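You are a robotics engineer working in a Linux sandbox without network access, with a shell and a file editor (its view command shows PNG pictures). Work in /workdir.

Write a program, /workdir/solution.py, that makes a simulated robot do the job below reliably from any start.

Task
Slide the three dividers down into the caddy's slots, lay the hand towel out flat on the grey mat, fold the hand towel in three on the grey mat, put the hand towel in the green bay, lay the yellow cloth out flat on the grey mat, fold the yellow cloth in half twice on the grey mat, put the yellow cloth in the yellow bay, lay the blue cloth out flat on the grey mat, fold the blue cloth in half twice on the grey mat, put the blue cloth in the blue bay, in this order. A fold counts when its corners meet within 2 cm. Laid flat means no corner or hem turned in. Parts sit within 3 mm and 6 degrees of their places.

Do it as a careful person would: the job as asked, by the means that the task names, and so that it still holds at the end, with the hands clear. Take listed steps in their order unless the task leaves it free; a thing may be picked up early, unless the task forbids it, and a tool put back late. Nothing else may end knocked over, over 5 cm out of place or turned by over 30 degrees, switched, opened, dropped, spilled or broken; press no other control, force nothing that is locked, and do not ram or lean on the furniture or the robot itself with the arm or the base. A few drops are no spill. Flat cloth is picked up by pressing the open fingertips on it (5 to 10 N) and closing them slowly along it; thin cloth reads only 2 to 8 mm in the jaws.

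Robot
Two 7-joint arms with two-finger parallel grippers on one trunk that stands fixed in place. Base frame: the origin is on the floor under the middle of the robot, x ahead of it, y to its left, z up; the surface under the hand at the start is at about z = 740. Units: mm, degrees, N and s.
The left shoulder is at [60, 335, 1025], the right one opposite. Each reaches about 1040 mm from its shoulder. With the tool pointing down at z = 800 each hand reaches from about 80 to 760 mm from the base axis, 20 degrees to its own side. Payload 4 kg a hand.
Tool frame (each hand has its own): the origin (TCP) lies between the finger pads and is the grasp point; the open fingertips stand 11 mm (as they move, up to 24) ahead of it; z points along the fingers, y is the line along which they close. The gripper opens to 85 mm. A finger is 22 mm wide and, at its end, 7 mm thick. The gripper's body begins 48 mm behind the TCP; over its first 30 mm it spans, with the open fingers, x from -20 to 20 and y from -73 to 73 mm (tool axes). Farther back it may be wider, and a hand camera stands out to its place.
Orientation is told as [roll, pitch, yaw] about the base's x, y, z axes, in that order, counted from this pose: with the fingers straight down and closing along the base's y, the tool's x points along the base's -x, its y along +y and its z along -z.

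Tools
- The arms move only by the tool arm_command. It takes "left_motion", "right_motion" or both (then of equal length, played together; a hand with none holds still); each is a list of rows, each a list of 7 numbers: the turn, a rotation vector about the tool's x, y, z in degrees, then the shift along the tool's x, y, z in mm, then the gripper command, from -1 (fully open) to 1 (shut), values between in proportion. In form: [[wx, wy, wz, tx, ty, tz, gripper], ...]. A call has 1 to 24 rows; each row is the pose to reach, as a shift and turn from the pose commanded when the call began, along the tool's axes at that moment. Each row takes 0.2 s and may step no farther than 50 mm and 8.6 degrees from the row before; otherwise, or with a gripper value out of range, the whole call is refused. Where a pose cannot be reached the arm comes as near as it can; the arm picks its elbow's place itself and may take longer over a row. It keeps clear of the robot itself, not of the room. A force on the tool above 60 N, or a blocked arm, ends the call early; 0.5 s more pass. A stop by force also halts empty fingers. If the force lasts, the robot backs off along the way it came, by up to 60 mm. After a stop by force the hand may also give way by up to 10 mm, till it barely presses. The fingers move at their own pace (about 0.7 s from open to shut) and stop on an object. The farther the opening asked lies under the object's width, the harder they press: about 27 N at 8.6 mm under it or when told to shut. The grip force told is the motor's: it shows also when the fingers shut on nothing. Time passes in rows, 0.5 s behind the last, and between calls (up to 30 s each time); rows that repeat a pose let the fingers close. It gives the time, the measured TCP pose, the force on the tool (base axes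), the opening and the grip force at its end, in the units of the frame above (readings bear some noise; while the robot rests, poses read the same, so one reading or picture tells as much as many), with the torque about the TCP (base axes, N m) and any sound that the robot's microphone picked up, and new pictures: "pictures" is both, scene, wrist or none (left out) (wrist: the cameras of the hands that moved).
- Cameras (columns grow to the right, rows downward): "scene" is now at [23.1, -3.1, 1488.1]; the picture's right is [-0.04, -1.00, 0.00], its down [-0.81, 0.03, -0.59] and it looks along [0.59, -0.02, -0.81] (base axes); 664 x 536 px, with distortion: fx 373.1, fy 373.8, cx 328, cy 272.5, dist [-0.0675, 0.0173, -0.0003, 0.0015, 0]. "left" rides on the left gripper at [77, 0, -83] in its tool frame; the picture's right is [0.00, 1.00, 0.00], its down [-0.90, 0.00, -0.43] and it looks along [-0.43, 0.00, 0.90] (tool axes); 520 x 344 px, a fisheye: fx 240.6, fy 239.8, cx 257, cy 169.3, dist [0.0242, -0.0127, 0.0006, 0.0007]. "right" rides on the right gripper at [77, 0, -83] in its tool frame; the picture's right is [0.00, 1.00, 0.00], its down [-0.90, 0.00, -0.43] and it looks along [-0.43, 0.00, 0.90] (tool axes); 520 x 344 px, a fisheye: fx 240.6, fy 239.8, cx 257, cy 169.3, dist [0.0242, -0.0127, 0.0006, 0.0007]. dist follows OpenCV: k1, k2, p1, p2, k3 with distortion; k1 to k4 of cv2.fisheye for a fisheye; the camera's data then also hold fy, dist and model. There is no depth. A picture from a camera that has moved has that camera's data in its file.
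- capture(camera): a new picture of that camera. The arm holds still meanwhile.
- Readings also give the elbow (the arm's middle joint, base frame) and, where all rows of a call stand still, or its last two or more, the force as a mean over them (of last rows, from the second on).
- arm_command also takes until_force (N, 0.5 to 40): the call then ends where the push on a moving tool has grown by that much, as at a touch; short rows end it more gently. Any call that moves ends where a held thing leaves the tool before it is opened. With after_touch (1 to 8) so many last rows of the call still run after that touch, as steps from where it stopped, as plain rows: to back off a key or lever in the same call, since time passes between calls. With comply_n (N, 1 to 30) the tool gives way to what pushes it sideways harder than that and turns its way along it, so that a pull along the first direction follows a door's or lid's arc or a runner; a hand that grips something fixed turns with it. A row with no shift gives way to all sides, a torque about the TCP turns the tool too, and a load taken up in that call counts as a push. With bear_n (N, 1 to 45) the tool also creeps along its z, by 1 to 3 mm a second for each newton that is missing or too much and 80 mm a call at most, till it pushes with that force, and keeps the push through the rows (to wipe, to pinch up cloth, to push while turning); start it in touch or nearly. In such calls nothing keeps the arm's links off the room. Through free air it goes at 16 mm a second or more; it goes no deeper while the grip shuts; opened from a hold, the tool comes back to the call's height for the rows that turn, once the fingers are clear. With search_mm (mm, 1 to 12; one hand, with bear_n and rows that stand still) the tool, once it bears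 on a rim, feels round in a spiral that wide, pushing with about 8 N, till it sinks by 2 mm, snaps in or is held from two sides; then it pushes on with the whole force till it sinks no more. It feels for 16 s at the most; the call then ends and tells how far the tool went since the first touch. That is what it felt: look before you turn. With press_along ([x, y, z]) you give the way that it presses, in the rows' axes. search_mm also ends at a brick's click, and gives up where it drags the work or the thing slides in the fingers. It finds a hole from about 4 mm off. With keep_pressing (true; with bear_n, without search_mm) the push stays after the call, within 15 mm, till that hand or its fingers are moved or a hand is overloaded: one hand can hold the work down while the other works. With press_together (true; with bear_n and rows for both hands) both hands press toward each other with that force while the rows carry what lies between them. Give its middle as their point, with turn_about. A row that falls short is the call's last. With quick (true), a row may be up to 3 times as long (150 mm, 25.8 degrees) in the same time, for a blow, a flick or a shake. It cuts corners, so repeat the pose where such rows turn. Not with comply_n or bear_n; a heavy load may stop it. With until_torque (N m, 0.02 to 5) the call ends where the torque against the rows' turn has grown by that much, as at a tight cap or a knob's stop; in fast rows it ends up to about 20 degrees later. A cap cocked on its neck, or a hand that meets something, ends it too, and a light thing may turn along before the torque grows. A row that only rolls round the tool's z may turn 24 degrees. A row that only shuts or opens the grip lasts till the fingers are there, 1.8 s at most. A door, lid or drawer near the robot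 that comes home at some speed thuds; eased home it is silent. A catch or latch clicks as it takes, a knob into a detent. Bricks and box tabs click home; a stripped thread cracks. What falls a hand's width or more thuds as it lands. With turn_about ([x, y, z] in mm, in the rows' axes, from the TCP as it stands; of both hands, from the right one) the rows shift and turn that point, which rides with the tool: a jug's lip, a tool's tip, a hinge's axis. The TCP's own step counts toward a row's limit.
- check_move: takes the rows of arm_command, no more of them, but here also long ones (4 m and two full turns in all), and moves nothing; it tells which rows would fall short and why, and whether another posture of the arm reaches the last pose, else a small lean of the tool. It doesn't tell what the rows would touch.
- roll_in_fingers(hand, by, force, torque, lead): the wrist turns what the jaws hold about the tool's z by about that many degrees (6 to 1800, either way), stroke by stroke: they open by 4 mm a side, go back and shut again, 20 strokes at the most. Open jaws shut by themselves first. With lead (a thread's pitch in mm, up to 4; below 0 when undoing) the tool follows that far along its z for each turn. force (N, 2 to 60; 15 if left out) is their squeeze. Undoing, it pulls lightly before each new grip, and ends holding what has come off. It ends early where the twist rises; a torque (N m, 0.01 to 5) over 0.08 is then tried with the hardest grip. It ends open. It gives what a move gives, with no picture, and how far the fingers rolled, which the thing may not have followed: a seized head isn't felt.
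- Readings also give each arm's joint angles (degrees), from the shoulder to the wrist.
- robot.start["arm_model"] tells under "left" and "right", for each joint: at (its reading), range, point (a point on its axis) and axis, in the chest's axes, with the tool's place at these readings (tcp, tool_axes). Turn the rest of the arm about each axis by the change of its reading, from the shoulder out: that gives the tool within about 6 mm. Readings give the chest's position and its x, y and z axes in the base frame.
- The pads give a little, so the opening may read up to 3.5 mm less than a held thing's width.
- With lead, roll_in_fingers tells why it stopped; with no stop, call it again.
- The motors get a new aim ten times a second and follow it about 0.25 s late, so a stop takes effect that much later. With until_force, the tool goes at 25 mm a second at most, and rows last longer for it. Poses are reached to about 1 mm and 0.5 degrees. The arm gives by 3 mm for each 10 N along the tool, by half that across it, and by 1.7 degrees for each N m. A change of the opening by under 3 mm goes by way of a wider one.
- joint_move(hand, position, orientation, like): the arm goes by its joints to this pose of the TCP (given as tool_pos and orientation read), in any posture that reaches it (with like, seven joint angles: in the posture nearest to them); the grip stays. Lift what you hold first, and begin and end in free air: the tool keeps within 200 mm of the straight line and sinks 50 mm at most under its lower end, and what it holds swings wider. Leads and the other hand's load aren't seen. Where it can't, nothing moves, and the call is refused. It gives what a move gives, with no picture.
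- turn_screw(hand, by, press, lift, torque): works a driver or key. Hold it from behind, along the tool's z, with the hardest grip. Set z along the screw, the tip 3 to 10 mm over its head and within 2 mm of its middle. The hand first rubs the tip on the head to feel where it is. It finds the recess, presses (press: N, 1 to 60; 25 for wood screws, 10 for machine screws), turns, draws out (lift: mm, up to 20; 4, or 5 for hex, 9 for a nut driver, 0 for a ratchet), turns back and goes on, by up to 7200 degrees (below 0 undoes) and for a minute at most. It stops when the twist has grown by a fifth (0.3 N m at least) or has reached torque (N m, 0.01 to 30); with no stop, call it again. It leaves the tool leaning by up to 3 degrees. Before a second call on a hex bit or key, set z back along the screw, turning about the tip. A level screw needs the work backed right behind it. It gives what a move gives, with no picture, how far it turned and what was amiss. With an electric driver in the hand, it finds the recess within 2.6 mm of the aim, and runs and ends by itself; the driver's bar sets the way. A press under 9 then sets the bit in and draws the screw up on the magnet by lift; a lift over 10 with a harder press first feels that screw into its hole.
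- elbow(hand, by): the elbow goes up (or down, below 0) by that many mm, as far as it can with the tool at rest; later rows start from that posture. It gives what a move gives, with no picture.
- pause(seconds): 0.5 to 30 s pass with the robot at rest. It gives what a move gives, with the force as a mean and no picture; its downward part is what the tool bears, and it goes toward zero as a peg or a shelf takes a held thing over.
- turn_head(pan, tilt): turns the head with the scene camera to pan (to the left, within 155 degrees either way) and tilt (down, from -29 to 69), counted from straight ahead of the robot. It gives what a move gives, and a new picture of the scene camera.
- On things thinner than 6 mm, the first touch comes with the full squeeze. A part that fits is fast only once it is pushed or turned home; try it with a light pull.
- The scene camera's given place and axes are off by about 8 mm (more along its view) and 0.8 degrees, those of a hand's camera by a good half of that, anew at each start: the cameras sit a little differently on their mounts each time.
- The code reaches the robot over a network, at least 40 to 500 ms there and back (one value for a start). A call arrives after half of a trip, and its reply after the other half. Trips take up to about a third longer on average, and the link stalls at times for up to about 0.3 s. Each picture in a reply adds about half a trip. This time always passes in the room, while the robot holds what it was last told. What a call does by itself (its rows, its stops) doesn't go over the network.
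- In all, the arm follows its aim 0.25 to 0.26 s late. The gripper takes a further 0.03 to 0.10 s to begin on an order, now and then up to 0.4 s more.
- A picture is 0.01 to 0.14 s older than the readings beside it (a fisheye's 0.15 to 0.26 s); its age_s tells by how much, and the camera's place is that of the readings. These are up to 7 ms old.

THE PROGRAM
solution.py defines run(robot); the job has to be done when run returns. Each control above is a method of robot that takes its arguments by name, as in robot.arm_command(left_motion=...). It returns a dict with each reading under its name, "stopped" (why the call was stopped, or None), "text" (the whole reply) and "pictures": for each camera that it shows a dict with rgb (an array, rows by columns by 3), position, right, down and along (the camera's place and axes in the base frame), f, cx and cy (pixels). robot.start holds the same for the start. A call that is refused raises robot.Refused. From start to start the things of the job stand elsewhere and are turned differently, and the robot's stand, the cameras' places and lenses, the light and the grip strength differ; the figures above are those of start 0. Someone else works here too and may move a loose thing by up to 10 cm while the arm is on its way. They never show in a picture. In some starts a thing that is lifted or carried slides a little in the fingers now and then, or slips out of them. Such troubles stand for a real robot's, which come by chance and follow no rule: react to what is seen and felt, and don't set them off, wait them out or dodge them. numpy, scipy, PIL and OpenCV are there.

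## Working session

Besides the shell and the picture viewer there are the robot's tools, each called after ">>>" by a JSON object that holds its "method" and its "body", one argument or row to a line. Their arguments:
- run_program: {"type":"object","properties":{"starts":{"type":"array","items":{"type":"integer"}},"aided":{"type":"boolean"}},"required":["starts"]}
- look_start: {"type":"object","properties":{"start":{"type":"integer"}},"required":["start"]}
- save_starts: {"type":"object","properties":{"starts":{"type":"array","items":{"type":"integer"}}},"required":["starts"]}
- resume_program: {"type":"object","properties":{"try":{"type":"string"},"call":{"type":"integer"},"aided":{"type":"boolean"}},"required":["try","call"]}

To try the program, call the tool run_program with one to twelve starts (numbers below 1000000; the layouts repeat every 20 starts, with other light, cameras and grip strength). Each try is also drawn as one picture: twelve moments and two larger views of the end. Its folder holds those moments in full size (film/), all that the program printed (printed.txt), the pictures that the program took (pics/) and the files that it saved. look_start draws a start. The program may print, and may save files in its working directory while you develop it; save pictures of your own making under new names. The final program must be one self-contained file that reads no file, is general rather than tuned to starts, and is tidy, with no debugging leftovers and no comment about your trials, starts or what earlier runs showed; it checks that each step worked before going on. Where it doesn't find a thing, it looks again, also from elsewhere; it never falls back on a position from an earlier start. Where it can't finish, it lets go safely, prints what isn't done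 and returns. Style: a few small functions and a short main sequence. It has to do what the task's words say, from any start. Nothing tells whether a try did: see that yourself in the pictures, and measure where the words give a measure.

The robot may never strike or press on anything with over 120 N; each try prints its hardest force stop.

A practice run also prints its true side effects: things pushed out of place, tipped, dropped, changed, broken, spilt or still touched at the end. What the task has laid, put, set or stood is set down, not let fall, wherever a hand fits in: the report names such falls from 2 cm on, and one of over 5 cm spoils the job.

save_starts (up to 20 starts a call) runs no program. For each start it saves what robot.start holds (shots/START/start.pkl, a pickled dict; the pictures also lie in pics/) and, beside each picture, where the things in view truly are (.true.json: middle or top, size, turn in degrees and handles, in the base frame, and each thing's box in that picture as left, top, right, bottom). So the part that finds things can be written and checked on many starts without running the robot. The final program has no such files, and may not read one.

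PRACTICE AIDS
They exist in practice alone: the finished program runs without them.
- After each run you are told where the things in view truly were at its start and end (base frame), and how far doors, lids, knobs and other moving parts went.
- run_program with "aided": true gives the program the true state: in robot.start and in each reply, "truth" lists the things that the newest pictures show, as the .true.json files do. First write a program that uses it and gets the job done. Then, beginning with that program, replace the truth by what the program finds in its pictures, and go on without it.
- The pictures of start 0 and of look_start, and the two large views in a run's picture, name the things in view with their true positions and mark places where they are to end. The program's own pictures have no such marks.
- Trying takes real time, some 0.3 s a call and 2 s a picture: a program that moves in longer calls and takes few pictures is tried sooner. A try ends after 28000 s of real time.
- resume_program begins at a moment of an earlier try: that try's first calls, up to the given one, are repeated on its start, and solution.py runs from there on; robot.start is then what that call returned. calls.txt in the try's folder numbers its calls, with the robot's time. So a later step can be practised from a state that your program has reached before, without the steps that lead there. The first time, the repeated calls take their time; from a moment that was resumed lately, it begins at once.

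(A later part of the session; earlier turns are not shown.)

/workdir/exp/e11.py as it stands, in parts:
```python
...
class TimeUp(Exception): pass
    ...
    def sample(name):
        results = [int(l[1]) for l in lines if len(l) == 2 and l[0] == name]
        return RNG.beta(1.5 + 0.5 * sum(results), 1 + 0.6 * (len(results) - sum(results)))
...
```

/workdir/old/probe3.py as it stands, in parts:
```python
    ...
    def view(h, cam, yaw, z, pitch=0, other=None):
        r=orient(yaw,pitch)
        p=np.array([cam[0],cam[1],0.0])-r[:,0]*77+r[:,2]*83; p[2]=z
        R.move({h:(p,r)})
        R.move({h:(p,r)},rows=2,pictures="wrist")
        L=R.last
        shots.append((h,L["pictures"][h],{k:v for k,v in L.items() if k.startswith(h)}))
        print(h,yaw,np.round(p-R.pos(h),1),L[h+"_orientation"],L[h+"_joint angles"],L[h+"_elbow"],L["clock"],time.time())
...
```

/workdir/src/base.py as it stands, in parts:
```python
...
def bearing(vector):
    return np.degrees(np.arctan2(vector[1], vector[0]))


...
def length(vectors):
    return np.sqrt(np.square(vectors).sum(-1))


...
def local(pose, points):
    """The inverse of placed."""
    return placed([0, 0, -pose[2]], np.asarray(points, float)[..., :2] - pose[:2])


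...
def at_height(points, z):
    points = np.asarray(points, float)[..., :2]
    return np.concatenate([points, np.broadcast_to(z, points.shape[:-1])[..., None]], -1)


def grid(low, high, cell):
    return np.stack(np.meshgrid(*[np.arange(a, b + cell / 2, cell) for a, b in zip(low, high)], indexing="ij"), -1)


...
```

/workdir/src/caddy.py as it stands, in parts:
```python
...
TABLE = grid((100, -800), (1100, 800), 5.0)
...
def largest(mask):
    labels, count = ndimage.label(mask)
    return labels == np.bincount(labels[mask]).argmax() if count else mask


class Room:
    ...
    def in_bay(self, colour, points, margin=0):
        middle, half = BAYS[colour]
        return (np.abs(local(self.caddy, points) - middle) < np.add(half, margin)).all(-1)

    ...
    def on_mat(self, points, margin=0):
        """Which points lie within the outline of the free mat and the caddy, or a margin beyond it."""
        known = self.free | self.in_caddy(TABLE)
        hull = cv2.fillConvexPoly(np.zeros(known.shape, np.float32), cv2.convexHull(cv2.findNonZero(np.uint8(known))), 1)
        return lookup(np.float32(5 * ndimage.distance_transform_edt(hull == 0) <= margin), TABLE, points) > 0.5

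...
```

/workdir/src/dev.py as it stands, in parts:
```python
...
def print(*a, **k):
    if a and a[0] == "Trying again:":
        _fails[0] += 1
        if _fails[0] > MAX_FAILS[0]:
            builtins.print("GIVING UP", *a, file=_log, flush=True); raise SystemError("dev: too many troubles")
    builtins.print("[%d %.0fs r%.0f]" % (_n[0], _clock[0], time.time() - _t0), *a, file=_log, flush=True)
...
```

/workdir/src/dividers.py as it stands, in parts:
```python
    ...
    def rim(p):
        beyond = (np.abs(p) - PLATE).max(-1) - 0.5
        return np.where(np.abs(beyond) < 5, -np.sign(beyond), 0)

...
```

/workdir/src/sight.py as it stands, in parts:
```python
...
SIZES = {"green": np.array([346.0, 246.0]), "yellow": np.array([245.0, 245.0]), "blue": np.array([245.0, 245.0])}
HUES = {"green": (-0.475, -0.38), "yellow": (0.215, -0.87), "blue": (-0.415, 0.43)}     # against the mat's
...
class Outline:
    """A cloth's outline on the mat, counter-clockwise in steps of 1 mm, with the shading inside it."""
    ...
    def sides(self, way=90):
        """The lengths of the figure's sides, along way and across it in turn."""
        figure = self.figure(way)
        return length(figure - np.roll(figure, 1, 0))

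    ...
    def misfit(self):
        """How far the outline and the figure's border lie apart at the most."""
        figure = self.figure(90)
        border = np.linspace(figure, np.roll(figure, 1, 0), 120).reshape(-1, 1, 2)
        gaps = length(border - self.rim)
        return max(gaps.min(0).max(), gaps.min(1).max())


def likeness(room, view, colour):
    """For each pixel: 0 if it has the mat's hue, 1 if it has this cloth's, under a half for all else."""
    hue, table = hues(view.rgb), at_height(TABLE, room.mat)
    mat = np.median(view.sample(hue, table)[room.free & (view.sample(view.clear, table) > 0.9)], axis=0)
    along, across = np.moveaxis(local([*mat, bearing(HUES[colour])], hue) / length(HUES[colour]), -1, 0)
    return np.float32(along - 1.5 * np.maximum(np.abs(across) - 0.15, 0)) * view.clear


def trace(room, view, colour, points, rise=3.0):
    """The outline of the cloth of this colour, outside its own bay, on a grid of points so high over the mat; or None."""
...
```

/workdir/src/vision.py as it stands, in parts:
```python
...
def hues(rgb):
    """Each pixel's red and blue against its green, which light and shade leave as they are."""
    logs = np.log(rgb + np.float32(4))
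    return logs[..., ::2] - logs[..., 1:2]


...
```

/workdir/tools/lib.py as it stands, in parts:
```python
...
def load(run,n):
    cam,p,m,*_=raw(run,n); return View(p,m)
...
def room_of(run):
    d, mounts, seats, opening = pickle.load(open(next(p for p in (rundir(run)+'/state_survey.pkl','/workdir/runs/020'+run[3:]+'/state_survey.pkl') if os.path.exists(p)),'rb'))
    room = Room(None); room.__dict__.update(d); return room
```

```bash
cd /workdir && cat src/caddy.py tools/lib.py exp/e9.py; cat /tmp/g4.py; cat tools/seq.py tools/om.py tools/pv.py
```

```text
# ---------------------------------------------------------------- the caddy

# In the caddy's own frame: each bay's middle and half sizes, and the middles of the slots.
BAYS = {"green": ((89.0, 0.0), (74.0, 177.0)), "yellow": ((-76.0, -90.0), (87.0, 87.0)),
        "blue": ((-76.0, 90.0), (87.0, 87.0))}
SLOTS = ((13.0, -91.0), (-77.6, 0.0), (13.0, 91.0))
CADDY_HALF = np.array([167.0, 181.0])
POST = np.array([13.0, 0.0])
FLOOR, RIM = 4.0, 34.0              # heights over the mat
# Views for calibration: the camera's place (outward from the shoulder, aside, up) and the wrist's turn.
SURVEY_VIEWS = ((-150, 0, 210, 45), (-50, -140, 170, 100), (0, 0, 230, 150), (90, 0, 190, 200), (-50, 140, 170, 270))
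TABLE = grid((100, -800), (1100, 800), 5.0)


def rough_caddy(view, z):
    """The caddy's pose from the pattern of its bays, and the share of that pattern that is seen."""
    top = view.sample(view.rgb, at_height(TABLE, z))
    return peak(TABLE, *matches(np.dstack([tint(top, colour) > 0.17 for colour in BAYS]), TABLE,
                                lambda p: np.dstack([(np.abs(p - mid) < half).all(-1) for mid, half in BAYS.values()]),
                                (250, 250), range(-180, 180, 4)))


def bay_edges(view, pose, z, span):
    """The bays' edges in a picture: points in the caddy's frame, their outward normals, the pixels where they show."""
    found = []
    eye, steps, light = local(pose, view.origin), np.linspace(-span, span, 41), view.rgb.max(2)
    for colour, (mid, half) in BAYS.items():
        strength = tint(view.rgb, colour)
        for axis, sign in ((0, 1), (0, -1), (1, 1), (1, -1)):
            normal = np.eye(2)[axis] * sign
            along = np.arange(14 - half[1 - axis], half[1 - axis] - 13, 8.0)
            points = mid + normal * half[axis] + np.outer(along, np.eye(2)[1 - axis])
            if CADDY_HALF[axis] - 8 < points[0] @ normal < eye @ normal:
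                continue
            points, facing = points[length(points - POST) > 25], (points[0] - eye) @ normal > 25
            lines = at_height(placed(pose, points[:, None] + steps[:, None] * normal), z)
            for point, line, row, lit in zip(points, view.project(lines), view.sample(strength, lines, np.nan),
                                             view.sample(light, lines)):
                dim, coloured = lit.min() < 0.55 * lit[0], row[:5].mean() > 0.17
                row = row * lit if dim else row
                level = row[:5].mean()
                if coloured and np.isfinite(row).all() and row[-3:].min() < level / 3 < row[0] / 2 and (facing or not dim):
                    k = np.argmax(row < level / 2)
                    share = (row[k - 1] - level / 2) / (row[k - 1] - row[k])
                    found.append((point, normal, line[k - 1] + share * (line[k] - line[k - 1])))
    return [np.array(column) for column in zip(*found)]


def fit_caddy(pictures, pose, z, mount, calibrate=False, spans=(22, 8, 4), doubt=6.0):
    """The caddy's pose from one camera's pictures, with that camera's mount; the pose is None if they don't fit."""
    def unpack(x):
        return x[:3], x[4:] if calibrate else mount

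    def misfit(x):
        pose, mount = unpack(x)
        errors = [mount / ([0.02] * 3 + [12.0] * 3), [x[3] + 0.4], (pose - start) * [1, 1, 3] / doubt]
        for picture, (points, normals, pixels) in edges:
            view = View(picture, mount)
            seen = view.on_level(pixels, z)
            gaps = ((local(pose, seen) - points) * normals).sum(1)
            errors.append(gaps * view.focal[0] / length(seen - view.origin) - x[3])
        return np.concatenate(errors)

    start, x = pose, np.concatenate([pose, [0.0], mount if calibrate else []])
    for span in spans:
        edges = [(p, bay_edges(View(p, unpack(x)[1]), x[:3], z, span)) for p in pictures]
        edges = [(picture, found) for picture, found in edges if found]
        fit = least_squares(misfit, x, loss="soft_l1", f_scale=0.4, x_scale="jac", max_nfev=25)
        x = fit.x
    near = np.abs(fit.fun[10:]) < 0.8
    sound = edges and near.mean() > 0.5 and np.abs(np.vstack([found[1] for _, found in edges]))[near].sum(0).min() >= 6
    return unpack(x) if sound else (None, mount)


def bare_mat(view, z, caddy):
    """Which points of TABLE show nothing but the mat, which is the plain grey surface round the caddy."""
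    top = cv2.GaussianBlur(view.sample(view.rgb, at_height(TABLE, z)).astype(np.float32), (0, 0), 0.7)
    hue, beyond = hues(top), (np.abs(local(caddy, TABLE)) - CADDY_HALF).max(-1)
    plain = (ndimage.gaussian_gradient_magnitude(np.log(top[..., 1] + 4), 0.7) < 0.035) & (beyond > 0)
    near = plain & (beyond > 30) & (beyond < 250) & (length(hue) < 0.25) & (top.max(-1) > 70)
    return largest(plain & (length(hue - np.median(hue[near], axis=0)) < 0.08))


def largest(mask):
    labels, count = ndimage.label(mask)
    return labels == np.bincount(labels[mask]).argmax() if count else mask


class Room:
    """What is known of the workplace."""

    def __init__(self, rig):
        self.rig = rig
        self.mat = 740.0
        self.caddy = None
        self.sure = False           # whether a hand's camera has confirmed the caddy's pose
        self.free = None            # where on TABLE the mat shows
        self.blocked = np.zeros(TABLE.shape[:2], bool)      # where the cloth in hand has no room
        self.gaps = None            # how far each point of TABLE is from a blocked one
        self.filled = []            # the slots that have their dividers
        self.let_go = np.zeros(2)   # where cloth was last let go
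        self.empty = {}             # for each bay: a view of it before it was filled, and the caddy's pose then
        self.setbacks = 0           # how many moves in a row have gone wrong
        self.chance = np.random.default_rng(0)      # varies the choice of holds, so that a bad one is not tried for ever

    def park(self, *hands):
        """Lifts the hands clear, and only then opens them and takes them out of the head camera's way."""
        rig = self.rig
        for hand in hands:
            for _ in range(3):
                now = rig.pose(hand)
                if length(now[:3] - PARK[hand][:3]) < 10 and not rig.twisted(hand) and length(rig.drift(hand)) < 45:
                    break
                clear = shifted(now, dz=max(self.mat + 150 - now[2], 0))
                if now[2] < self.mat + 140 and rig.move({hand: clear}):
                    continue
                if rig.opening[hand] < OPEN:
                    rig.grip([hand], OPEN, rows=1)
                rig.swing(hand, PARK[hand])

    def reach(self, poses, opening=None):
        """Takes the hands through free air to these poses; a hand that has none gets out of the other's way."""
        rig, goals = self.rig, {**PARK, **poses}
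        if "right" not in poses and goals["left"][1] > 60:
            goals["right"] = STANDBY
        for attempt in range(4):
            self.park(*[hand for hand in HANDS if rig.twisted(hand) and not rig.holds(hand)])
            low = [hand for hand in HANDS if rig.pose(hand)[2] < self.mat + 90]
            if low:
                rig.move({hand: shifted(rig.pose(hand), dz=self.mat + 110 - rig.pose(hand)[2]) for hand in low})
            paths, depth = rig.route(goals)
            if depth > 8 and attempt == 0:
                self.park(*[hand for hand in HANDS if not rig.holds(hand)])
            elif depth > 12:
                raise Trouble("the arms are in each other's way")
            elif rig.move(paths, 245, opening, rest=1):
                if "left the tool" not in rig.last["stopped"]:
                    break
            elif attempt or not any(map(rig.twisted, poses)):
                return rig.settle(*HANDS)
        raise Trouble("a hand was stopped on its way")

    def find_caddy(self):
        """Finds the caddy with the head's camera, turning the head if need be."""
        if not any(self.track_caddy(view, 0.45, 14) for view in self.rig.head_views()):
            raise Trouble("the caddy is not to be seen")

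    def track_caddy(self, view, least=0.6, leeway=20):
        """Whether a view of the head's camera shows this share of the caddy; notes it if that has moved."""
        pose, share = rough_caddy(view, self.mat + FLOOR)
        marks = box((0, 0), 0, *CADDY_HALF)
        if share > least and (self.caddy is None or length(placed(pose, marks) - placed(self.caddy, marks)).max() > leeway):
            self.caddy, self.sure = pose, False
        return share > least

    def in_caddy(self, points, margin=0):
        return (np.abs(local(self.caddy, points)) < CADDY_HALF + margin).all(-1)

    def in_bay(self, colour, points, margin=0):
        middle, half = BAYS[colour]
        return (np.abs(local(self.caddy, points) - middle) < np.add(half, margin)).all(-1)

    def sight_caddy(self, hand):
        """Corrects the caddy's pose by a picture from a hand's camera, if that fits it, and gives that view."""
        picture = self.rig.picture(hand)
        pose, mount = fit_caddy([picture], self.caddy, self.mat + FLOOR, self.rig.mounts[hand])
        self.sure = pose is not None
        if self.sure:
            self.caddy = pose
        return View(picture, mount)

    def walls(self):
        """Points all along the caddy's walls and the dividers that are home."""
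        rim = box((0, 0), 0, *2 * CADDY_HALF)
        ends = [*zip(rim, np.roll(rim, 1, 0)), *[(POST, 2 * np.array(slot) - POST) for slot in self.filled]]
        return placed(self.caddy, np.vstack([np.linspace(*pair, 40) for pair in ends]))

    def map_mat(self, view, cloth=np.zeros(TABLE.shape[:2], bool)):
        """Notes where the mat is free, its faint printed lines included. What lies under a cloth and its shadow is as it was."""
        bare, square = bare_mat(view, self.mat, self.caddy), np.ones((3, 3))
        self.free = bare | ~ndimage.binary_opening(~bare, square, border_value=1)
        cloth, shadow = (ndimage.binary_dilation(cloth, square, steps) for steps in (1, 6))
        blocked = np.where(shadow, self.blocked, ~self.free) | self.in_caddy(TABLE, 3)
        blocked = ndimage.binary_opening(blocked, square, 2, border_value=1)
        self.blocked = blocked | ndimage.binary_dilation(blocked & ~shadow, square, 5, ~self.free & ~cloth)
        self.gaps = 5 * ndimage.distance_transform_edt(~self.blocked)

    def intrusions(self, cover):
        """How deep each of these balls lies in the mat or in what stands on it."""
        over = cover[:, 2] - self.mat
        return cover[:, 3] - np.minimum(over, np.hypot(lookup(self.gaps, TABLE, cover[:, :2]), (over - RIM - 4).clip(0)))

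    def on_mat(self, points, margin=0):
        """Which points lie within the outline of the free mat and the caddy, or a margin beyond it."""
        known = self.free | self.in_caddy(TABLE)
        hull = cv2.fillConvexPoly(np.zeros(known.shape, np.float32), cv2.convexHull(cv2.findNonZero(np.uint8(known))), 1)
        return lookup(np.float32(5 * ndimage.distance_transform_edt(hull == 0) <= margin), TABLE, points) > 0.5

    def free_spot(self, half, wish):
        """The middle, nearest to wish, of an upright box of free mat; where there is none, of the freest box."""
        size = 2 * np.round(np.asarray(half) / 5).astype(int) + 1
        taken = ndimage.uniform_filter(np.float32(self.blocked), size, mode="constant", cval=1) * size.prod()
        cost = 20 * np.maximum(taken - 2, 0) + length(TABLE - wish) + 10 * (TABLE[..., 0] - wish[0] - 150).clip(0)
        return TABLE[np.unravel_index(cost.argmin(), cost.shape)]

    def feel_floor(self, hand):
        """Learns the mat's height by touching the floor of the green bay."""
        spot = placed(self.caddy, BAYS["green"][0])
        above = np.array([*spot, self.mat + 70, 0, 0, bearing(spot - SHOULDER[hand][:2]) + SIDE[hand] * 70])
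        self.rig.travel({hand: above}, self.mat + 130, opening=0)
        if not self.rig.move({hand: shifted(above, dz=-80)}, speed=20, until_force=3):
            raise Trouble("the caddy's floor was not felt")
        self.mat = self.rig.pose(hand)[2] + 0.3 * self.rig.force(hand)[2] - TIP - FLOOR
        self.rig.move({hand: above}, opening=OPEN)

    def calibrate(self, hand):
        """Learns how a hand's camera sits on its mount from several views of the caddy."""
        rig, pictures = self.rig, []
        away = bearing(self.caddy[:2] - SHOULDER[hand][:2])
        for out, aside, height, turn in SURVEY_VIEWS:
            eye = at_height(placed([*self.caddy[:2], away], (out, aside * SIDE[hand])), self.mat + height)
            rig.move({hand: rig.viewpoint(hand, eye, away + SIDE[hand] * turn)}, opening=OPEN, rest=1)
            pictures.append(rig.picture(hand))
        pose, rig.mounts[hand] = fit_caddy(pictures, self.caddy, self.mat + FLOOR, rig.mounts[hand], True, (30, 12, 6, 4))
        self.sure = pose is not None
        if self.sure:
            self.caddy = pose
        return self.sure

    def survey(self):
        """Finds the caddy and the mat's height, and calibrates the hands' cameras on the caddy."""
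        self.park(*HANDS)
        self.find_caddy()
        self.map_mat(self.rig.look("scene"))
        self.feel_floor("right")
        for hand in ("right", "left"):
            for _ in range(3):
                done = self.calibrate(hand)
                self.park(hand)
                if done:
                    break
                self.find_caddy()
            else:
                raise Trouble(f"the {hand} camera could not be calibrated")
        self.calibrate_head()

    def calibrate_head(self):
        rig = self.rig
        rig.mounts["scene"] = fit_caddy([rig.picture("scene")], self.caddy, self.mat + FLOOR, np.zeros(6), True, (30, 12, 6), 0.05)[1]
import glob, pickle, os
for f in ['base','vision','rig','caddy','dividers','sight','cloth']:
    if os.path.exists(f'/workdir/src/{f}.py'): exec(open(f'/workdir/src/{f}.py').read())
np.set_printoptions(suppress=True,precision=1,linewidth=200)
def rundir(r): return '/workdir/runs/'+r if '_' in r else glob.glob('/workdir/runs/'+r+'*')[0]
def raw(run,n): return pickle.load(open(rundir(run)+'/v/%04d.pkl'%n,'rb'))
def load(run,n):
    cam,p,m,*_=raw(run,n); return View(p,m)
def numbers(run): return sorted(int(f[-8:-4]) for f in glob.glob(rundir(run)+'/v/*.pkl'))
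def room_of(run):
    d, mounts, seats, opening = pickle.load(open(next(p for p in (rundir(run)+'/state_survey.pkl','/workdir/runs/020'+run[3:]+'/state_survey.pkl') if os.path.exists(p)),'rb'))
    room = Room(None); room.__dict__.update(d); return room
CAP = [2900]
class TimeUp(Exception): pass
_view_cloth = view_cloth
def view_cloth(room, colour, rim=None, lowest=320):
    if _clock[0] > CAP[0] + 150 or _clock[0] > CAP[0] and not TAG[0].startswith(("F", "S")): raise TimeUp
    o = _view_cloth(room, colour, rim, lowest)
    print("SEEN", colour, "after", TAG[0], o.sides(), "misfit", round(o.misfit(), 1), "share", round(o.area / SIZES[colour].prod(), 3), "at", o.middle.round(),
          "seams %.3f" % o.seams(), "lacks", [round(o.lack(c)) for c in o.figure(90)])
    TAG[0] = "-"
    return o
_is_stowed = is_stowed
def is_stowed(room, colour, slack):
    ok = _is_stowed(room, colour, slack); print("STOWED" if ok else "NOT-STOWED", colour); TAG[0] = "-"
    return ok
def tagged(name, tag):
    f = globals()[name]
    def g(room, colour, outline, *a, **k):
        if TAG[0] == "-" or tag == "fetch":
            TAG[0] = tag(colour, outline) if callable(tag) else tag
            if tag == "R s": draw(outline, "R")
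        return f(room, colour, outline, *a, **k)
    globals()[name] = g
tagged("fold_in_half", "F1"); tagged("fold_again", "F2"); tagged("fold_in_three", "F3"); tagged("fetch", "fetch"); tagged("stow", "SR"); tagged("smooth_corner", "R s")
tagged("spread", lambda c, o: "sp A" if o.area / SIZES[c].prod() > 0.86 and o.misfit() < 30 else "spread")
_survey = Room.survey
def survey(self):
    _survey(self); save_state(self, "survey")
Room.survey = survey
_fit_divider = fit_divider
def fit_divider(room, slot):
    _fit_divider(room, slot)
    if len(room.filled) == 3: print("DIVIDERS DONE")
def dev(robot):
    try: whole(robot)
    except TimeUp: print("time up")
import sys
__name__='x'
exec(open('/tmp/g3.py').read()); exec(open('/workdir/src/main.py').read())
def trace_old(room, colour):
    view, (empty, caddy), (middle, half) = view_bay(room, colour), room.empty[colour], BAYS[colour]
    points = grid(*placed(room.caddy, middle) + np.outer((-1, 1), [max(half) + 40] * 2), 1.0)
    now, before = (cv2.GaussianBlur(np.float32(seen.sample(seen.rgb, at_height(spots, room.mat + FLOOR + 8))), (0, 0), 1.0)
                   for seen, spots in ((view, points), (empty, placed(caddy, local(room.caddy, points)))))
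    pale, was = (-hues(top) @ HUES[colour] / length(HUES[colour]) ** 2 for top in (now, before))
    inside = room.in_bay(colour, points)
    paler, lighter = (change - np.median(change[room.in_bay(colour, points, 30) & ~inside])
                      for change in (pale - was, np.log((now.max(-1) + 4) / (before.max(-1) + 4))))
    cloth = largest(ndimage.binary_opening(inside & (paler > 0.14) & (paler + lighter.clip(None, 0) / 2 > 0.14), iterations=3))
    if cloth.sum() > 1500:
        unlike = np.abs(pale - np.median(pale[cloth]))
        floor = ~inside | ndimage.binary_opening((unlike > 0.07) & (paler < unlike / 2), iterations=1)
        picture = np.uint8(np.clip(128 + 200 * np.dstack([paler, lighter, paler + lighter]), 0, 255))
        seeds=np.int32(np.where(ndimage.binary_erosion(cloth & (unlike<0.1),iterations=2), 2, floor)); DBG[0]=seeds.copy()
        mask = ndimage.binary_closing(cv2.watershed(picture, seeds) == 2, iterations=3)
        return Outline(ndimage.binary_fill_holes(largest(mask)), points, now)
DBG=[None]
def sheet(colours,cell=0.9,cols=6):
    global view_bay
    tiles=[]
    for key,colour,room,v in items():
        if colour[0] not in colours: continue
        view_bay=lambda room,colour: v
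        o=trace_in_bay(room,colour)
        if not o: print(key,None); continue
        ok=is_stowed(room,colour,1)
        print(key,colour,o.sides(),'misfit %.1f seams %.3f lag %.0f'%(o.misfit(),o.seams(),o.lag()),ok)
        c=placed(room.caddy,BAYS[colour][0]); h=np.add(BAYS[colour][1],13); points=grid(c-h,c+h,cell)
        im=v.sample(v.rgb,at_height(points,room.mat+12))
        for q in o.rim[::3]:
            i=np.int32(((q-points[0,0])/cell).round())
            if (i>=0).all() and (i<im.shape[:2]).all(): im[tuple(i)]=(255,0,0)
        t=np.ascontiguousarray(im[::-1,::-1]); cv2.putText(t,key+(' ok' if ok else ''),(3,15),0,0.5,(255,255,255),1)
        tiles.append(cv2.resize(t,tiles[0].shape[1::-1]) if tiles else t)
    tiles+=[tiles[0]*0]*(-len(tiles)%cols)
    cv2.imwrite('/workdir/view/m.png',np.vstack([np.hstack(tiles[i:i+cols]) for i in range(0,len(tiles),cols)])[...,::-1])
if sys.argv[1:]: sheet(sys.argv[1],*((1.1,4) if sys.argv[1]=='g' else ()))
import sys,re,glob
run=sys.argv[1]; only=sys.argv[2:]
for d in sorted(glob.glob('/workdir/runs/%s_start*'%run)):
    if only and d.split('start')[-1] not in only: continue
    out=[]; col=None
    for l in open(d+'/log.txt'):
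        t=re.match(r'\[(\d+) (\d+)s',l)
        if not t: continue
        if 'DIVIDERS' in l: out.append('DIV%s@%s'%('' if 'DONE' in l else 'FAIL',t[2]))
        m=re.search(r'SEEN (\w+) after (.*?) \[(.*?)\] misfit ([\d.]+) share ([\d.]+)',l)
        if m:
            if m[1]!=col: col=m[1]; out.append('\n   %s@%s'%(col,t[2]))
            sh=float(m[5]); s=[float(x) for x in m[3].split()]
            if m[2][:1]=='R': out.append('<%s>'%m[2][2:])
            out.append('%d'%round(100*sh)+('/%.0f'%float(m[4]) if sh>0.93 else '')+('[%.0f %.0f %.0f %.0f/%.0f]'%(*s,float(m[4])) if m[2][:1] in ('F','S') else ''))
        m=re.search(r'PINCH (.*?) \{(.*)',l)
        if m: out.append(('.' if m[2].count(':')==1 else ':') if m[1]=='spread' else '<%s>'%m[1].replace('sp ',''))
        if 'Trying again' in l: out.append('!'+l.split('again: ')[1].strip().replace('the ','').replace(' ','_')[:14])
        if 'FLAT' in l: out.append('FLAT')
        if 'STOWED' in l: out.append(('NOT' if 'NOT' in l else '')+'STOWED@'+t[2])
    print(d.split('start')[-1],' '.join(out).replace(' . ','.').replace(' : ',':').replace(' <','<').replace('> ','>'))
import sys, cv2, numpy as np, glob
# usage: om.py run scale starts... -> rows of o/*.png per start
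run, sc = sys.argv[1], float(sys.argv[2]); rows=[]
cols=int(1800/(440*sc))
for s in sys.argv[3:]:
    s,_,rng=s.partition(':'); lo,hi=map(int,rng.split('-')) if rng else (0,99999)
    ims=[cv2.resize(cv2.resize(cv2.imread(f),(440,440)),None,fx=sc,fy=sc,interpolation=cv2.INTER_AREA) for f in sorted(glob.glob('/workdir/runs/%s_start%s/o/0*.png'%(run,s))) if lo<=int(f.split('/')[-1][:4])<=hi]
    for i in range(0,len(ims),cols): part=ims[i:i+cols]; rows.append(np.hstack(part+[part[0]*0]*(cols-len(part))))
cv2.imwrite('/workdir/view/m.png',np.vstack(rows))
import sys, cv2, numpy as np, pickle, glob
# usage: pv.py run cols scale n1 n2 ... | a-b   -> view/m.png
run=glob.glob('/workdir/runs/'+sys.argv[1]+'*')[0] if not sys.argv[1].startswith('/') else sys.argv[1]
if '_' in sys.argv[1]: run='/workdir/runs/'+sys.argv[1]
cols, sc = int(sys.argv[2]), float(sys.argv[3])
have=sorted(int(f[-8:-4]) for f in glob.glob(run+'/v/*.pkl'))
ns=[]
for a in sys.argv[4:]:
    if '-' in a: lo,hi=map(int,a.split('-')); ns+=[n for n in have if lo<=n<=hi]
    else: ns.append(int(a))
ims=[]
for n in ns:
    cam,p,*_=pickle.load(open(run+'/v/%04d.pkl'%n,'rb'))
    im=p['rgb'][:,:,::-1]
    if cam=='scene': im=im[60:404,0:520]
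    im=cv2.resize(im,None,fx=sc,fy=sc,interpolation=cv2.INTER_CUBIC if sc>1 else cv2.INTER_AREA).copy()
    cv2.putText(im,'%d %s'%(n,cam[0]),(4,14),0,0.5,(0,0,255),1); ims.append(im)
H,W=ims[0].shape[:2]; rows=(len(ims)+cols-1)//cols
M=np.zeros((H*rows,W*cols,3),np.uint8)
for k,i in enumerate(ims): M[(k//cols)*H:(k//cols+1)*H,(k%cols)*W:(k%cols+1)*W]=i
cv2.imwrite('/workdir/view/m.png',M)
```

```bash
cd /workdir && cat src/dev.py | head -120; cat /tmp/g3.py; python3 tools/seq.py 023 607 605 610 611
```

```text
# ---- development only
import pickle, time, sys, os, builtins, traceback
np.set_printoptions(suppress=True, precision=1, linewidth=220)
_log = open("log.txt", "w"); _t0 = time.time(); _n = [0]; _clock = [0.0]
_fails = [0]; MAX_FAILS = [1000]
def print(*a, **k):
    if a and a[0] == "Trying again:":
        _fails[0] += 1
        if _fails[0] > MAX_FAILS[0]:
            builtins.print("GIVING UP", *a, file=_log, flush=True); raise SystemError("dev: too many troubles")
    builtins.print("[%d %.0fs r%.0f]" % (_n[0], _clock[0], time.time() - _t0), *a, file=_log, flush=True)
class Spy:
    def __init__(self, robot):
        self._r = robot; self.start = robot.start; self.Refused = robot.Refused; self.truth = robot.start.get("truth"); self.calls = open("spy.txt", "w")
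    def __getattr__(self, name):
        f = getattr(self._r, name)
        def call(**k):
            _n[0] += 1
            r = f(**k)
            _clock[0] = r.get("clock", _clock[0])
            if r.get("truth"): self.truth = r["truth"]
            if name == "capture":
                return r
            if name != "check_move":
                builtins.print(_n[0], name, {a: (len(b) if "motion" in a else b) for a, b in k.items()}, r.get("clock"), *[(r[h + "_tool_pos"], r[h + "_orientation"], r[h + "_contact_force"], r[h + "_width"], r[h + "_grasp_force"], r[h + "_joint angles"]) for h in HANDS if h + "_motion" in k or k.get("hand") == h], r["stopped"], file=self.calls, flush=True)
                odd = [l for l in r["text"].split("\n") if not l.startswith(("left", "right", "clock", "chest", "head", "stopped in row", "stops so far", "hardest press"))]
                if odd: print("TEXT", odd)
                if r["stopped"] and "as much as was asked" not in r["stopped"]: print("STOP", r["stopped"])
            return r
        return call
os.makedirs("v", exist_ok=True)
_pic = Rig.picture
def _picture(self, camera):
    p = _pic(self, camera)
    pickle.dump((camera, p, self.mounts[camera], {k: v for k, v in self.last.items() if k not in ("pictures", "text", "arm_model")}, dict(self.opening)), open("v/%04d.pkl" % _n[0], "wb"))
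    return p
Rig.picture = _picture
def save_state(room, tag):
    d = {k: v for k, v in room.__dict__.items() if k != "rig"}
    pickle.dump((d, room.rig.mounts, room.rig.seats, dict(room.rig.opening)), open("state_%s.pkl" % tag, "wb"))
    print("STATE", tag)
def load_state(robot, path):
    d, mounts, seats, opening = pickle.load(open(path, "rb"))
    rig = Rig.__new__(Rig); rig.robot = robot; rig.last = robot.start; rig.mounts, rig.seats, rig.opening = mounts, seats, opening
    rig.arms = {hand: Arm(robot.start['arm_model'][hand], robot.start['chest position']) for hand in HANDS}
    room = Room(rig); room.__dict__.update(d)
    if "left_tool_pos" not in rig.last:
        rig.last = robot.pause(seconds=0.5)
    return room
START = int(os.getcwd().split("start")[-1].split("_")[0]) if "start" in os.getcwd() else 0
os.makedirs("o", exist_ok=True)
def draw(outline, tag, marks=()):
    v, pts = outline.view, grid(outline.middle - 220, outline.middle + 219, 1.0)
    im = np.ascontiguousarray(v.sample(v.rgb, at_height(pts, 744))[::-1, ::-1, ::-1])
    px = lambda p: tuple(int(x) for x in (pts[-1, -1] - p)[::-1])
    for c in outline.corners():
        if c.score > 0.05:
            cv2.putText(im, "%d" % (100 * c.score), px(c.tip + 24 * unit(c.tip - outline.middle) + (-6, 12)), 0, 0.7, (0, 0, 0), 2)
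    for m in marks:
        cv2.circle(im, px(np.asarray(m)[:2]), 10, (255, 0, 255), 1)
    cv2.putText(im, "%d:%d" % (START, _n[0]), (5, 25), 0, 0.9, (255, 255, 255), 2)
    cv2.putText(im, tag, (5, 430), 0, 0.85, (0, 0, 255), 2)
    cv2.imwrite("o/%04d.png" % _n[0], im)
LAST = [None]; TAG = [""]
_trace = trace
def trace(room, view, *a):
    o = _trace(room, view, *a)
    if o: o.view = view; LAST[0] = o
    return o
_view_bay = view_bay; BAY_VIEW = [None]
def view_bay(room, colour):
    BAY_VIEW[0] = _view_bay(room, colour); print("BAYVIEW", colour, room.caddy); return BAY_VIEW[0]
_trace_in_bay = trace_in_bay
def trace_in_bay(room, colour):
    o = _trace_in_bay(room, colour)
    if o:
        o.view = BAY_VIEW[0]; LAST[0] = o
        print("INBAY", colour, o.sides(), "misfit %.1f seams %.3f" % (o.misfit(), o.seams()), "at", local(room.caddy, o.middle) - BAYS[colour][0], room.in_bay(colour, o.rim, 4).all())
    else: print("INBAY", colour, None)
    return o
_pinch = pinch
def pinch(room, aims, jaw, *more, **k):
    if LAST[0]: draw(LAST[0], TAG[0], aims.values())
    try:
        _pinch(room, aims, jaw, *more, **k)
    finally:
        print("PINCH", TAG[0], {h: (a[[0, 1, 3, 5]].round().tolist(), room.rig.width(h)) for h, a in aims.items()})
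_clash = Rig.clash
def _c(self, goals):
    d = _clash(self, goals)
    if d > -5: print("CLASH", round(d), {h: (np.round(self.pose(h)).tolist(), np.round(g[-1]).tolist()) for h, g in goals.items()})
    return d
Rig.clash = _c
_route = Rig.route
def _r(self, goals):
    paths, d = _route(self, goals)
    if d > 3: print("ROUTE", round(d), [np.round(self.pose(h)).tolist() for h in HANDS], {h: np.round(g).tolist() for h, g in goals.items()})
    return paths, d
Rig.route = _r
def logged(name):
    f = globals()[name]
    def g(*a, **k):
        r = f(*a, **k); print(name, r); return r
    globals()[name] = g
for _name in ("plate_in_plane", "look_at_bar", "seated"): logged(_name)
whole = globals().get("run")
def run(robot):
    try:
        dev(Spy(robot))
    except Exception:
        print("dev stop" if "dev: too" in traceback.format_exc() else traceback.format_exc()[-700:]); builtins.print(traceback.format_exc()[-80:])
exec(open('/workdir/tools/lib.py').read())
def mk(d): v=View.__new__(View); v.__dict__.update(d); return v
def items():
    for name,n,colour,rd,(e,pe),v in pickle.load(open('/tmp/inbay.pkl','rb')):
        room=Room(None); room.__dict__.update(rd); room.empty={colour:(mk(e),pe)}
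        yield name[-3:]+':%d'%n,colour,room,mk(v)
if __name__=='__main__':
  cols=[]
  for key,colour,room,view in items():
    if key not in ('514:684','516:320','516:672','520:633','520:948','513:1014','524:1146'): continue
    (empty,caddy),(middle,half)=room.empty[colour],BAYS[colour]
    points = grid(*placed(room.caddy, middle) + np.outer((-1, 1), [max(half) + 40] * 2), 1.0)
    now, before = (cv2.GaussianBlur(np.float32(seen.sample(seen.rgb, at_height(spots, room.mat + FLOOR + 8))), (0, 0), 1.0)
                   for seen, spots in ((view, points), (empty, placed(caddy, local(room.caddy, points)))))
    changes = (hues(before) - hues(now)) @ HUES[colour] / length(HUES[colour]) ** 2, np.log((now.max(-1) + 4) / (before.max(-1) + 4))
    inside = room.in_bay(colour, points)
    paler, lighter = (change - np.median(change[room.in_bay(colour, points, 30) & ~inside]) for change in changes)
    own=-hues(now) @ HUES[colour] / length(HUES[colour]) ** 2; own-=np.median(own[100:155,100:155])
    cols.append(np.vstack([np.uint8(np.clip(128+300*m,0,255))[27:-27,27:-27][::-1,::-1] for m in (paler,own,lighter,paler+lighter)]))
  cv2.imwrite('/workdir/view/m.png',np.hstack(cols))
605 DIV@243 
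   green@256 40:58:100/4<F3>33[104 252 111 259/4]<SR>STOWED@434 
   yellow@446 25.41:76:99/4<F1>50[122 242 122 248/4]<F2>27[124 127 123 129/15].36.37.47:61:80:91<A>89<A>70:99/8<F1>51[123 245 121 249/8]<F2>28[123 130 133 137/21]:28.37:81:98/5<F1>50[121 247 122 242/4]<F2>26[123 123 121 128/6]<SR>STOWED@1362 
   blue@1376 21.35.43.52:90<A>!cloth_is_not_i 41:59:90<A>98/6<F1>50[122 247 121 242/5]<F2>26[124 124 123 123/7]<SR>STOWED@1841 NOTSTOWED@1849<fetch>!arms_would_mee<fetch>!arms_would_mee<fetch>!arms_would_mee<fetch>!arms_would_mee<fetch>!arms_would_mee<fetch>
   green@2089 30:32.!arms_would_mee 32.57:86<A>101/5<F3>33[115 256 102 257/5]<SR>NOTSTOWED@2381<fetch>31.54.51:101/3<F3>35[104 257 123 262/8].!cloth_is_not_i 26:52:55:85:86<A>87<A>88<A>88<A>90<A>
607 DIV@221 
   green@234 40:56:84:87<A>90<A>98/5<A>101/4<F3>37[117 261 121 265/13].47:75:101/4<F3>36[122 258 114 254/6].40:70:82:100/6<F3>36[109 256 124 262/12].38:44:68:90<A>90<A>88<A>88<A>88<A>88<A>86:86:85:85:84:82:80:80:78:84:100/5<F3>32[108 246 105 262/5]<SR>STOWED@1648 
   yellow@1658 24.30:!cloth_is_not_i 32.32:46:34:52:76:!cloth_is_not_i 67:96/5<F1>49[121 247 122 237/10]<F2>25[117 125 123 126/5]<SR>!not_all_layers NOTSTOWED@2074 25.31.50:96/15<s>96/15<A>97/7<F1>50[123 244 122 246/7].!cloth_is_not_i 34.32.59:94/14<s>94/16<A>90<A>98/16<s>97/16<A>99/10<F1>50[122 246 122 244/5]<F2>28[132 130 128 127/21].57:44:96/17<A>98/6<F1>50[124 246 120 248/6]<F2>28[133 128 128 126/9] .
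610 !divider_is_not !divider_is_not DIV@395 
   green@410 40:43:59:56:98/5<A>100/4<F3>36[114 257 122 254/6]<SR>STOWED@731 
   yellow@746 24.39:41:55:97/4<F1>50[122 243 122 247/4]<F2>28[125 128 129 128/6]<SR>!not_all_layers NOTSTOWED@1050 27.25.54:30.32:43:77:88<A>75:66.51.31.38:43.34:43:48.38:36:26:35:69:91<A>83:82:76:76:80:81:81:80:82:79:84:82:88<A>90<A>74.40:51.57:77:85:90<A>93/11<A>
611 DIV@250 
   green@265 40:57:84:86<A>81:80:89<A>94/10<A>96/8<A>100/5<F3>36[110 259 120 261/10]<SR>STOWED@718 
   yellow@732 25.34.46.32.34:50:!cloth_is_not_i 51:86<A>74:99/8<s>99/6<F1>50[121 245 121 245/6]<F2>26[127 126 123 122/9]<SR>STOWED@1254 
   blue@1267 21.35:49.71:68:91<A>85:76.47:44:80:90<A>83:70:79:96/17<A>98/17<A>90<A>99/15<s>66:84:97/13<s>57:66:72:79:75:69:78:79:86:97/7<F1>50[123 246 123 244/6]<F2>25[120 126 120 116/8]<SR>NOTSTOWED@2731 !cloth_lies_awk STOWED@2800 STOWED@2810 STOWED@2813
```

```bash
cd /workdir && cat > /tmp/h1.py <<'EOF'
exec(open('/workdir/tools/lib.py').read())
import sys
def show(items, trace2):
    tiles=[]
    for run,n,colour in items:
        room=room_of(run); v=load(run,n)
        like=likeness(room,v,colour)
        o=trace(room,v,colour,grid((150,-500),(950,600),2.0))
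        c=o.middle if o else np.array([405,130.])
        pts=grid(c-200,c+199,1.0)
        im=v.sample(v.rgb,at_height(pts,room.mat+3)).copy()
        L=v.sample(like,at_height(pts,room.mat+3))
        for f,col in ((trace,(255,0,0)),(trace2,(0,0,0))):
            o=f(room,v,colour,pts)
            if o:
                print(run[-3:],n,f.__name__,o.sides(),round(o.misfit(),1),round(o.area/SIZES[colour].prod(),3))
                for q in o.rim[::4]:
                    i=np.int32((q-pts[0,0]).round())
                    if (i>=1).all() and (i<399).all(): im[i[0]:i[0]+2,i[1]:i[1]+2]=col
        Lc=cv2.applyColorMap(np.uint8(np.clip(L,0,1.25)*200),cv2.COLORMAP_JET)[...,::-1]
        tiles.append(np.vstack([im[::-1,::-1],Lc[::-1,::-1]]))
    cv2.imwrite('/workdir/view/m.png',cv2.resize(np.hstack(tiles)[...,::-1],None,fx=0.75,fy=0.75,interpolation=cv2.INTER_AREA))
def trace2(room, view, colour, points, rise=3.0):
    level = at_height(points, room.mat + rise)
    like = view.sample(likeness(room, view, colour), level)
    outside = ~room.in_bay(colour, points, 14) & room.on_mat(points, 60)
    core = largest(ndimage.binary_opening((like > 0.47) & outside, iterations=2))
    near = ndimage.maximum_filter(ndimage.gaussian_filter(like,1.5), 13).clip(0.5, 1)
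    mask = ndimage.binary_fill_holes(largest((like > 0.48*near) & ndimage.binary_dilation(core, iterations=3) & outside))
    if mask.mean() * np.ptp(points, axis=(0, 1)).prod() > 2500:
        return Outline(mask, points, view.sample(view.rgb, level))
if __name__=='__main__':
    show([('023_start609',452,'yellow'),('023_start609',596,'yellow'),('023_start609',694,'yellow'),('023_start611',754,'blue'),('023_start611',795,'blue'),('023_start611',826,'blue')],trace2)
EOF
ls runs/023_start611/v | tr '\n' ' ' | cut -c1-1200; python3 /tmp/h1.py
```

```text
0003.pkl 0004.pkl 0009.pkl 0011.pkl 0013.pkl 0015.pkl 0017.pkl 0021.pkl 0023.pkl 0025.pkl 0027.pkl 0029.pkl 0032.pkl 0033.pkl 0035.pkl 0042.pkl 0045.pkl 0052.pkl 0054.pkl 0056.pkl 0063.pkl 0066.pkl 0073.pkl 0075.pkl 0077.pkl 0084.pkl 0087.pkl 0094.pkl 0096.pkl 0098.pkl 0100.pkl 0115.pkl 0130.pkl 0145.pkl 0160.pkl 0175.pkl 0190.pkl 0205.pkl 0220.pkl 0234.pkl 0247.pkl 0249.pkl 0265.pkl 0267.pkl 0269.pkl 0272.pkl 0284.pkl 0296.pkl 0308.pkl 0323.pkl 0338.pkl 0354.pkl 0356.pkl 0373.pkl 0376.pkl 0392.pkl 0408.pkl 0419.pkl 0431.pkl 0444.pkl 0446.pkl 0461.pkl 0463.pkl 0465.pkl 0467.pkl 0480.pkl 0494.pkl 0506.pkl 0522.pkl 0538.pkl 0555.pkl 0571.pkl 0583.pkl 0599.pkl 0614.pkl 0630.pkl 0646.pkl 0663.pkl 0681.pkl 0696.pkl 0712.pkl 0727.pkl 0743.pkl 0752.pkl 0754.pkl 0769.pkl 0785.pkl 0795.pkl 0810.pkl 0826.pkl 0841.pkl 0857.pkl 0874.pkl 0891.pkl 0894.pkl 0910.pkl 0924.pkl 0942.pkl 0953.pkl 0966.pkl 0968.pkl 0982.pkl 0984.pkl 0986.pkl 0988.pkl 0990.pkl 0992.pkl 0994.pkl 0996.pkl 0998.pkl 1000.pkl 1002.pkl 1004.pkl 1006.pkl 1008.pkl 1010.pkl 1012.pkl 1014.pkl 1016.pkl 1018.pkl 1020.pkl 1022.pkl 
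609 452 trace [263.3 208.6 242.3 112.6] 34.1 0.636
609 452 trace2 [240.6 241.7 244.  240.6] 2.6 0.982
609 596 trace [284.9 222.1 788.9 465.3] 490.4 0.614
609 596 trace2 [244.4 239.  242.7 244.1] 8.1 0.986
609 694 trace [221.2 145.5 202.3 161.6] 20.3 0.541
609 694 trace2 [217.7 143.6 215.7 186.2] 17.4 0.601
611 754 trace [204.6 225.7 239.3 142.1] 40.9 0.662
611 754 trace2 [211.4 220.1 254.3 213. ] 19.8 0.844
611 795 trace [163.3 246.1 172.6 150. ] 56.7 0.592
611 795 trace2 [241.  235.2 241.3 240.7] 12.0 0.965
611 826 trace [240.4 193.3 228.  175.8] 15.4 0.725
611 826 trace2 [246.7 192.6 225.9 180. ] 7.5 0.735
```

View /workdir/view/m.png

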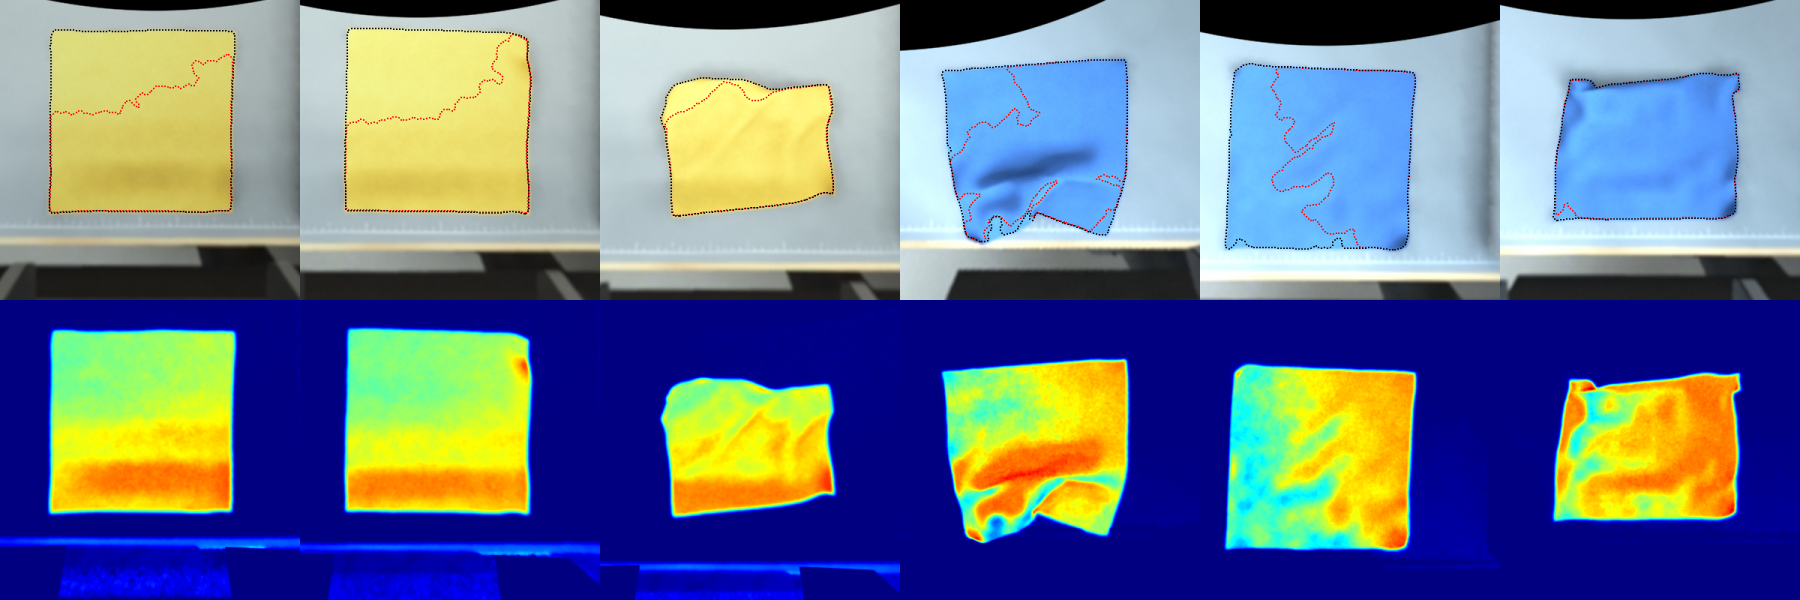

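```bash
cd /workdir && cat > /tmp/h2.py <<'EOF'
exec(open('/workdir/tools/lib.py').read())
np.set_printoptions(precision=2)
for run,n,colour in [('023_start609',452,'yellow'),('023_start609',596,'yellow'),('023_start611',754,'blue'),('023_start611',795,'blue')]:
    room=room_of(run); v=load(run,n); like=likeness(room,v,colour)
    hue, table = hues(v.rgb), at_height(TABLE, room.mat)
    sel=room.free & (v.sample(v.clear, table) > 0.9)
    mat = np.median(v.sample(hue, table)[sel], axis=0)
    print(run,n,'mat',mat,np.median(v.sample(v.rgb,table)[sel],axis=0))
    m=ndimage.binary_erosion(ndimage.binary_fill_holes(largest(like>0.3)),iterations=5)
    for lo in (0.2,0.4,0.5,0.6,0.7,0.8,0.9):
        s=m&(like>lo)&(like<lo+0.1+0.1*(lo<0.3))
        if s.sum(): print('  ',lo,s.sum(),np.median(v.rgb[s],0),np.median(hue[s],0)-mat,np.median(local([*mat,bearing(HUES[colour])],hue[s]),0)/length(HUES[colour]))
EOF
python3 /tmp/h2.py
```

```text
023_start609 452 mat [-0.07  0.  ] [177. 189. 174.]
   0.5 29 [220. 222. 129.] [ 0.06 -0.53] [ 0.6  -0.08]
   0.6 8689 [220. 216. 118.] [ 0.09 -0.59] [ 0.67 -0.07]
   0.7 6072 [217. 207. 106.] [ 0.11 -0.66] [ 0.75 -0.06]
   0.8 5097 [212. 196.  92.] [ 0.14 -0.74] [ 0.84 -0.05]
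   0.9 3272 [200. 180.  75.] [ 0.17 -0.84] [ 0.96 -0.04]
023_start609 596 mat [-0.07  0.  ] [197. 209. 190.]
   0.5 75 [243. 244. 142.] [ 0.06 -0.54] [ 0.6  -0.08]
   0.6 10201 [243. 240. 133.] [ 0.08 -0.58] [ 0.65 -0.07]
   0.7 7351 [239. 226. 114.] [ 0.12 -0.67] [ 0.76 -0.05]
   0.8 2572 [233. 215. 100.] [ 0.14 -0.75] [ 0.85 -0.05]
   0.9 3008 [224. 202.  86.] [ 0.17 -0.82] [ 0.94 -0.04]
023_start611 754 mat [-0.16  0.09] [164. 194. 249.]
   0.2 111 [112. 202. 255.] [-0.42  0.14] [0.65 0.35]
   0.4 197 [108. 194. 255.] [-0.42  0.18] [0.69 0.3 ]
   0.5 1048 [104. 188. 255.] [-0.42  0.21] [0.73 0.26]
   0.6 3753 [101. 182. 255.] [-0.41  0.24] [0.77 0.22]
   0.7 4388 [ 98. 176. 255.] [-0.41  0.27] [0.8  0.18]
   0.8 6937 [ 94. 168. 255.] [-0.4   0.32] [0.85 0.12]
   0.9 4009 [ 81. 144. 242.] [-0.4   0.41] [0.96 0.  ]
023_start611 795 mat [-0.15  0.08] [184. 217. 254.]
   0.2 3 [112. 202. 255.] [-0.42  0.15] [0.67 0.34]
   0.4 1357 [109. 196. 255.] [-0.42  0.18] [0.7 0.3]
   0.5 4197 [107. 191. 255.] [-0.41  0.2 ] [0.72 0.26]
   0.6 3468 [104. 185. 255.] [-0.41  0.23] [0.76 0.22]
   0.7 3331 [101. 179. 255.] [-0.4   0.27] [0.79 0.18]
   0.8 8662 [ 95. 169. 255.] [-0.4   0.32] [0.86 0.11]
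   0.9 1323 [ 90. 160. 254.] [-0.4   0.37] [0.91 0.05]
```

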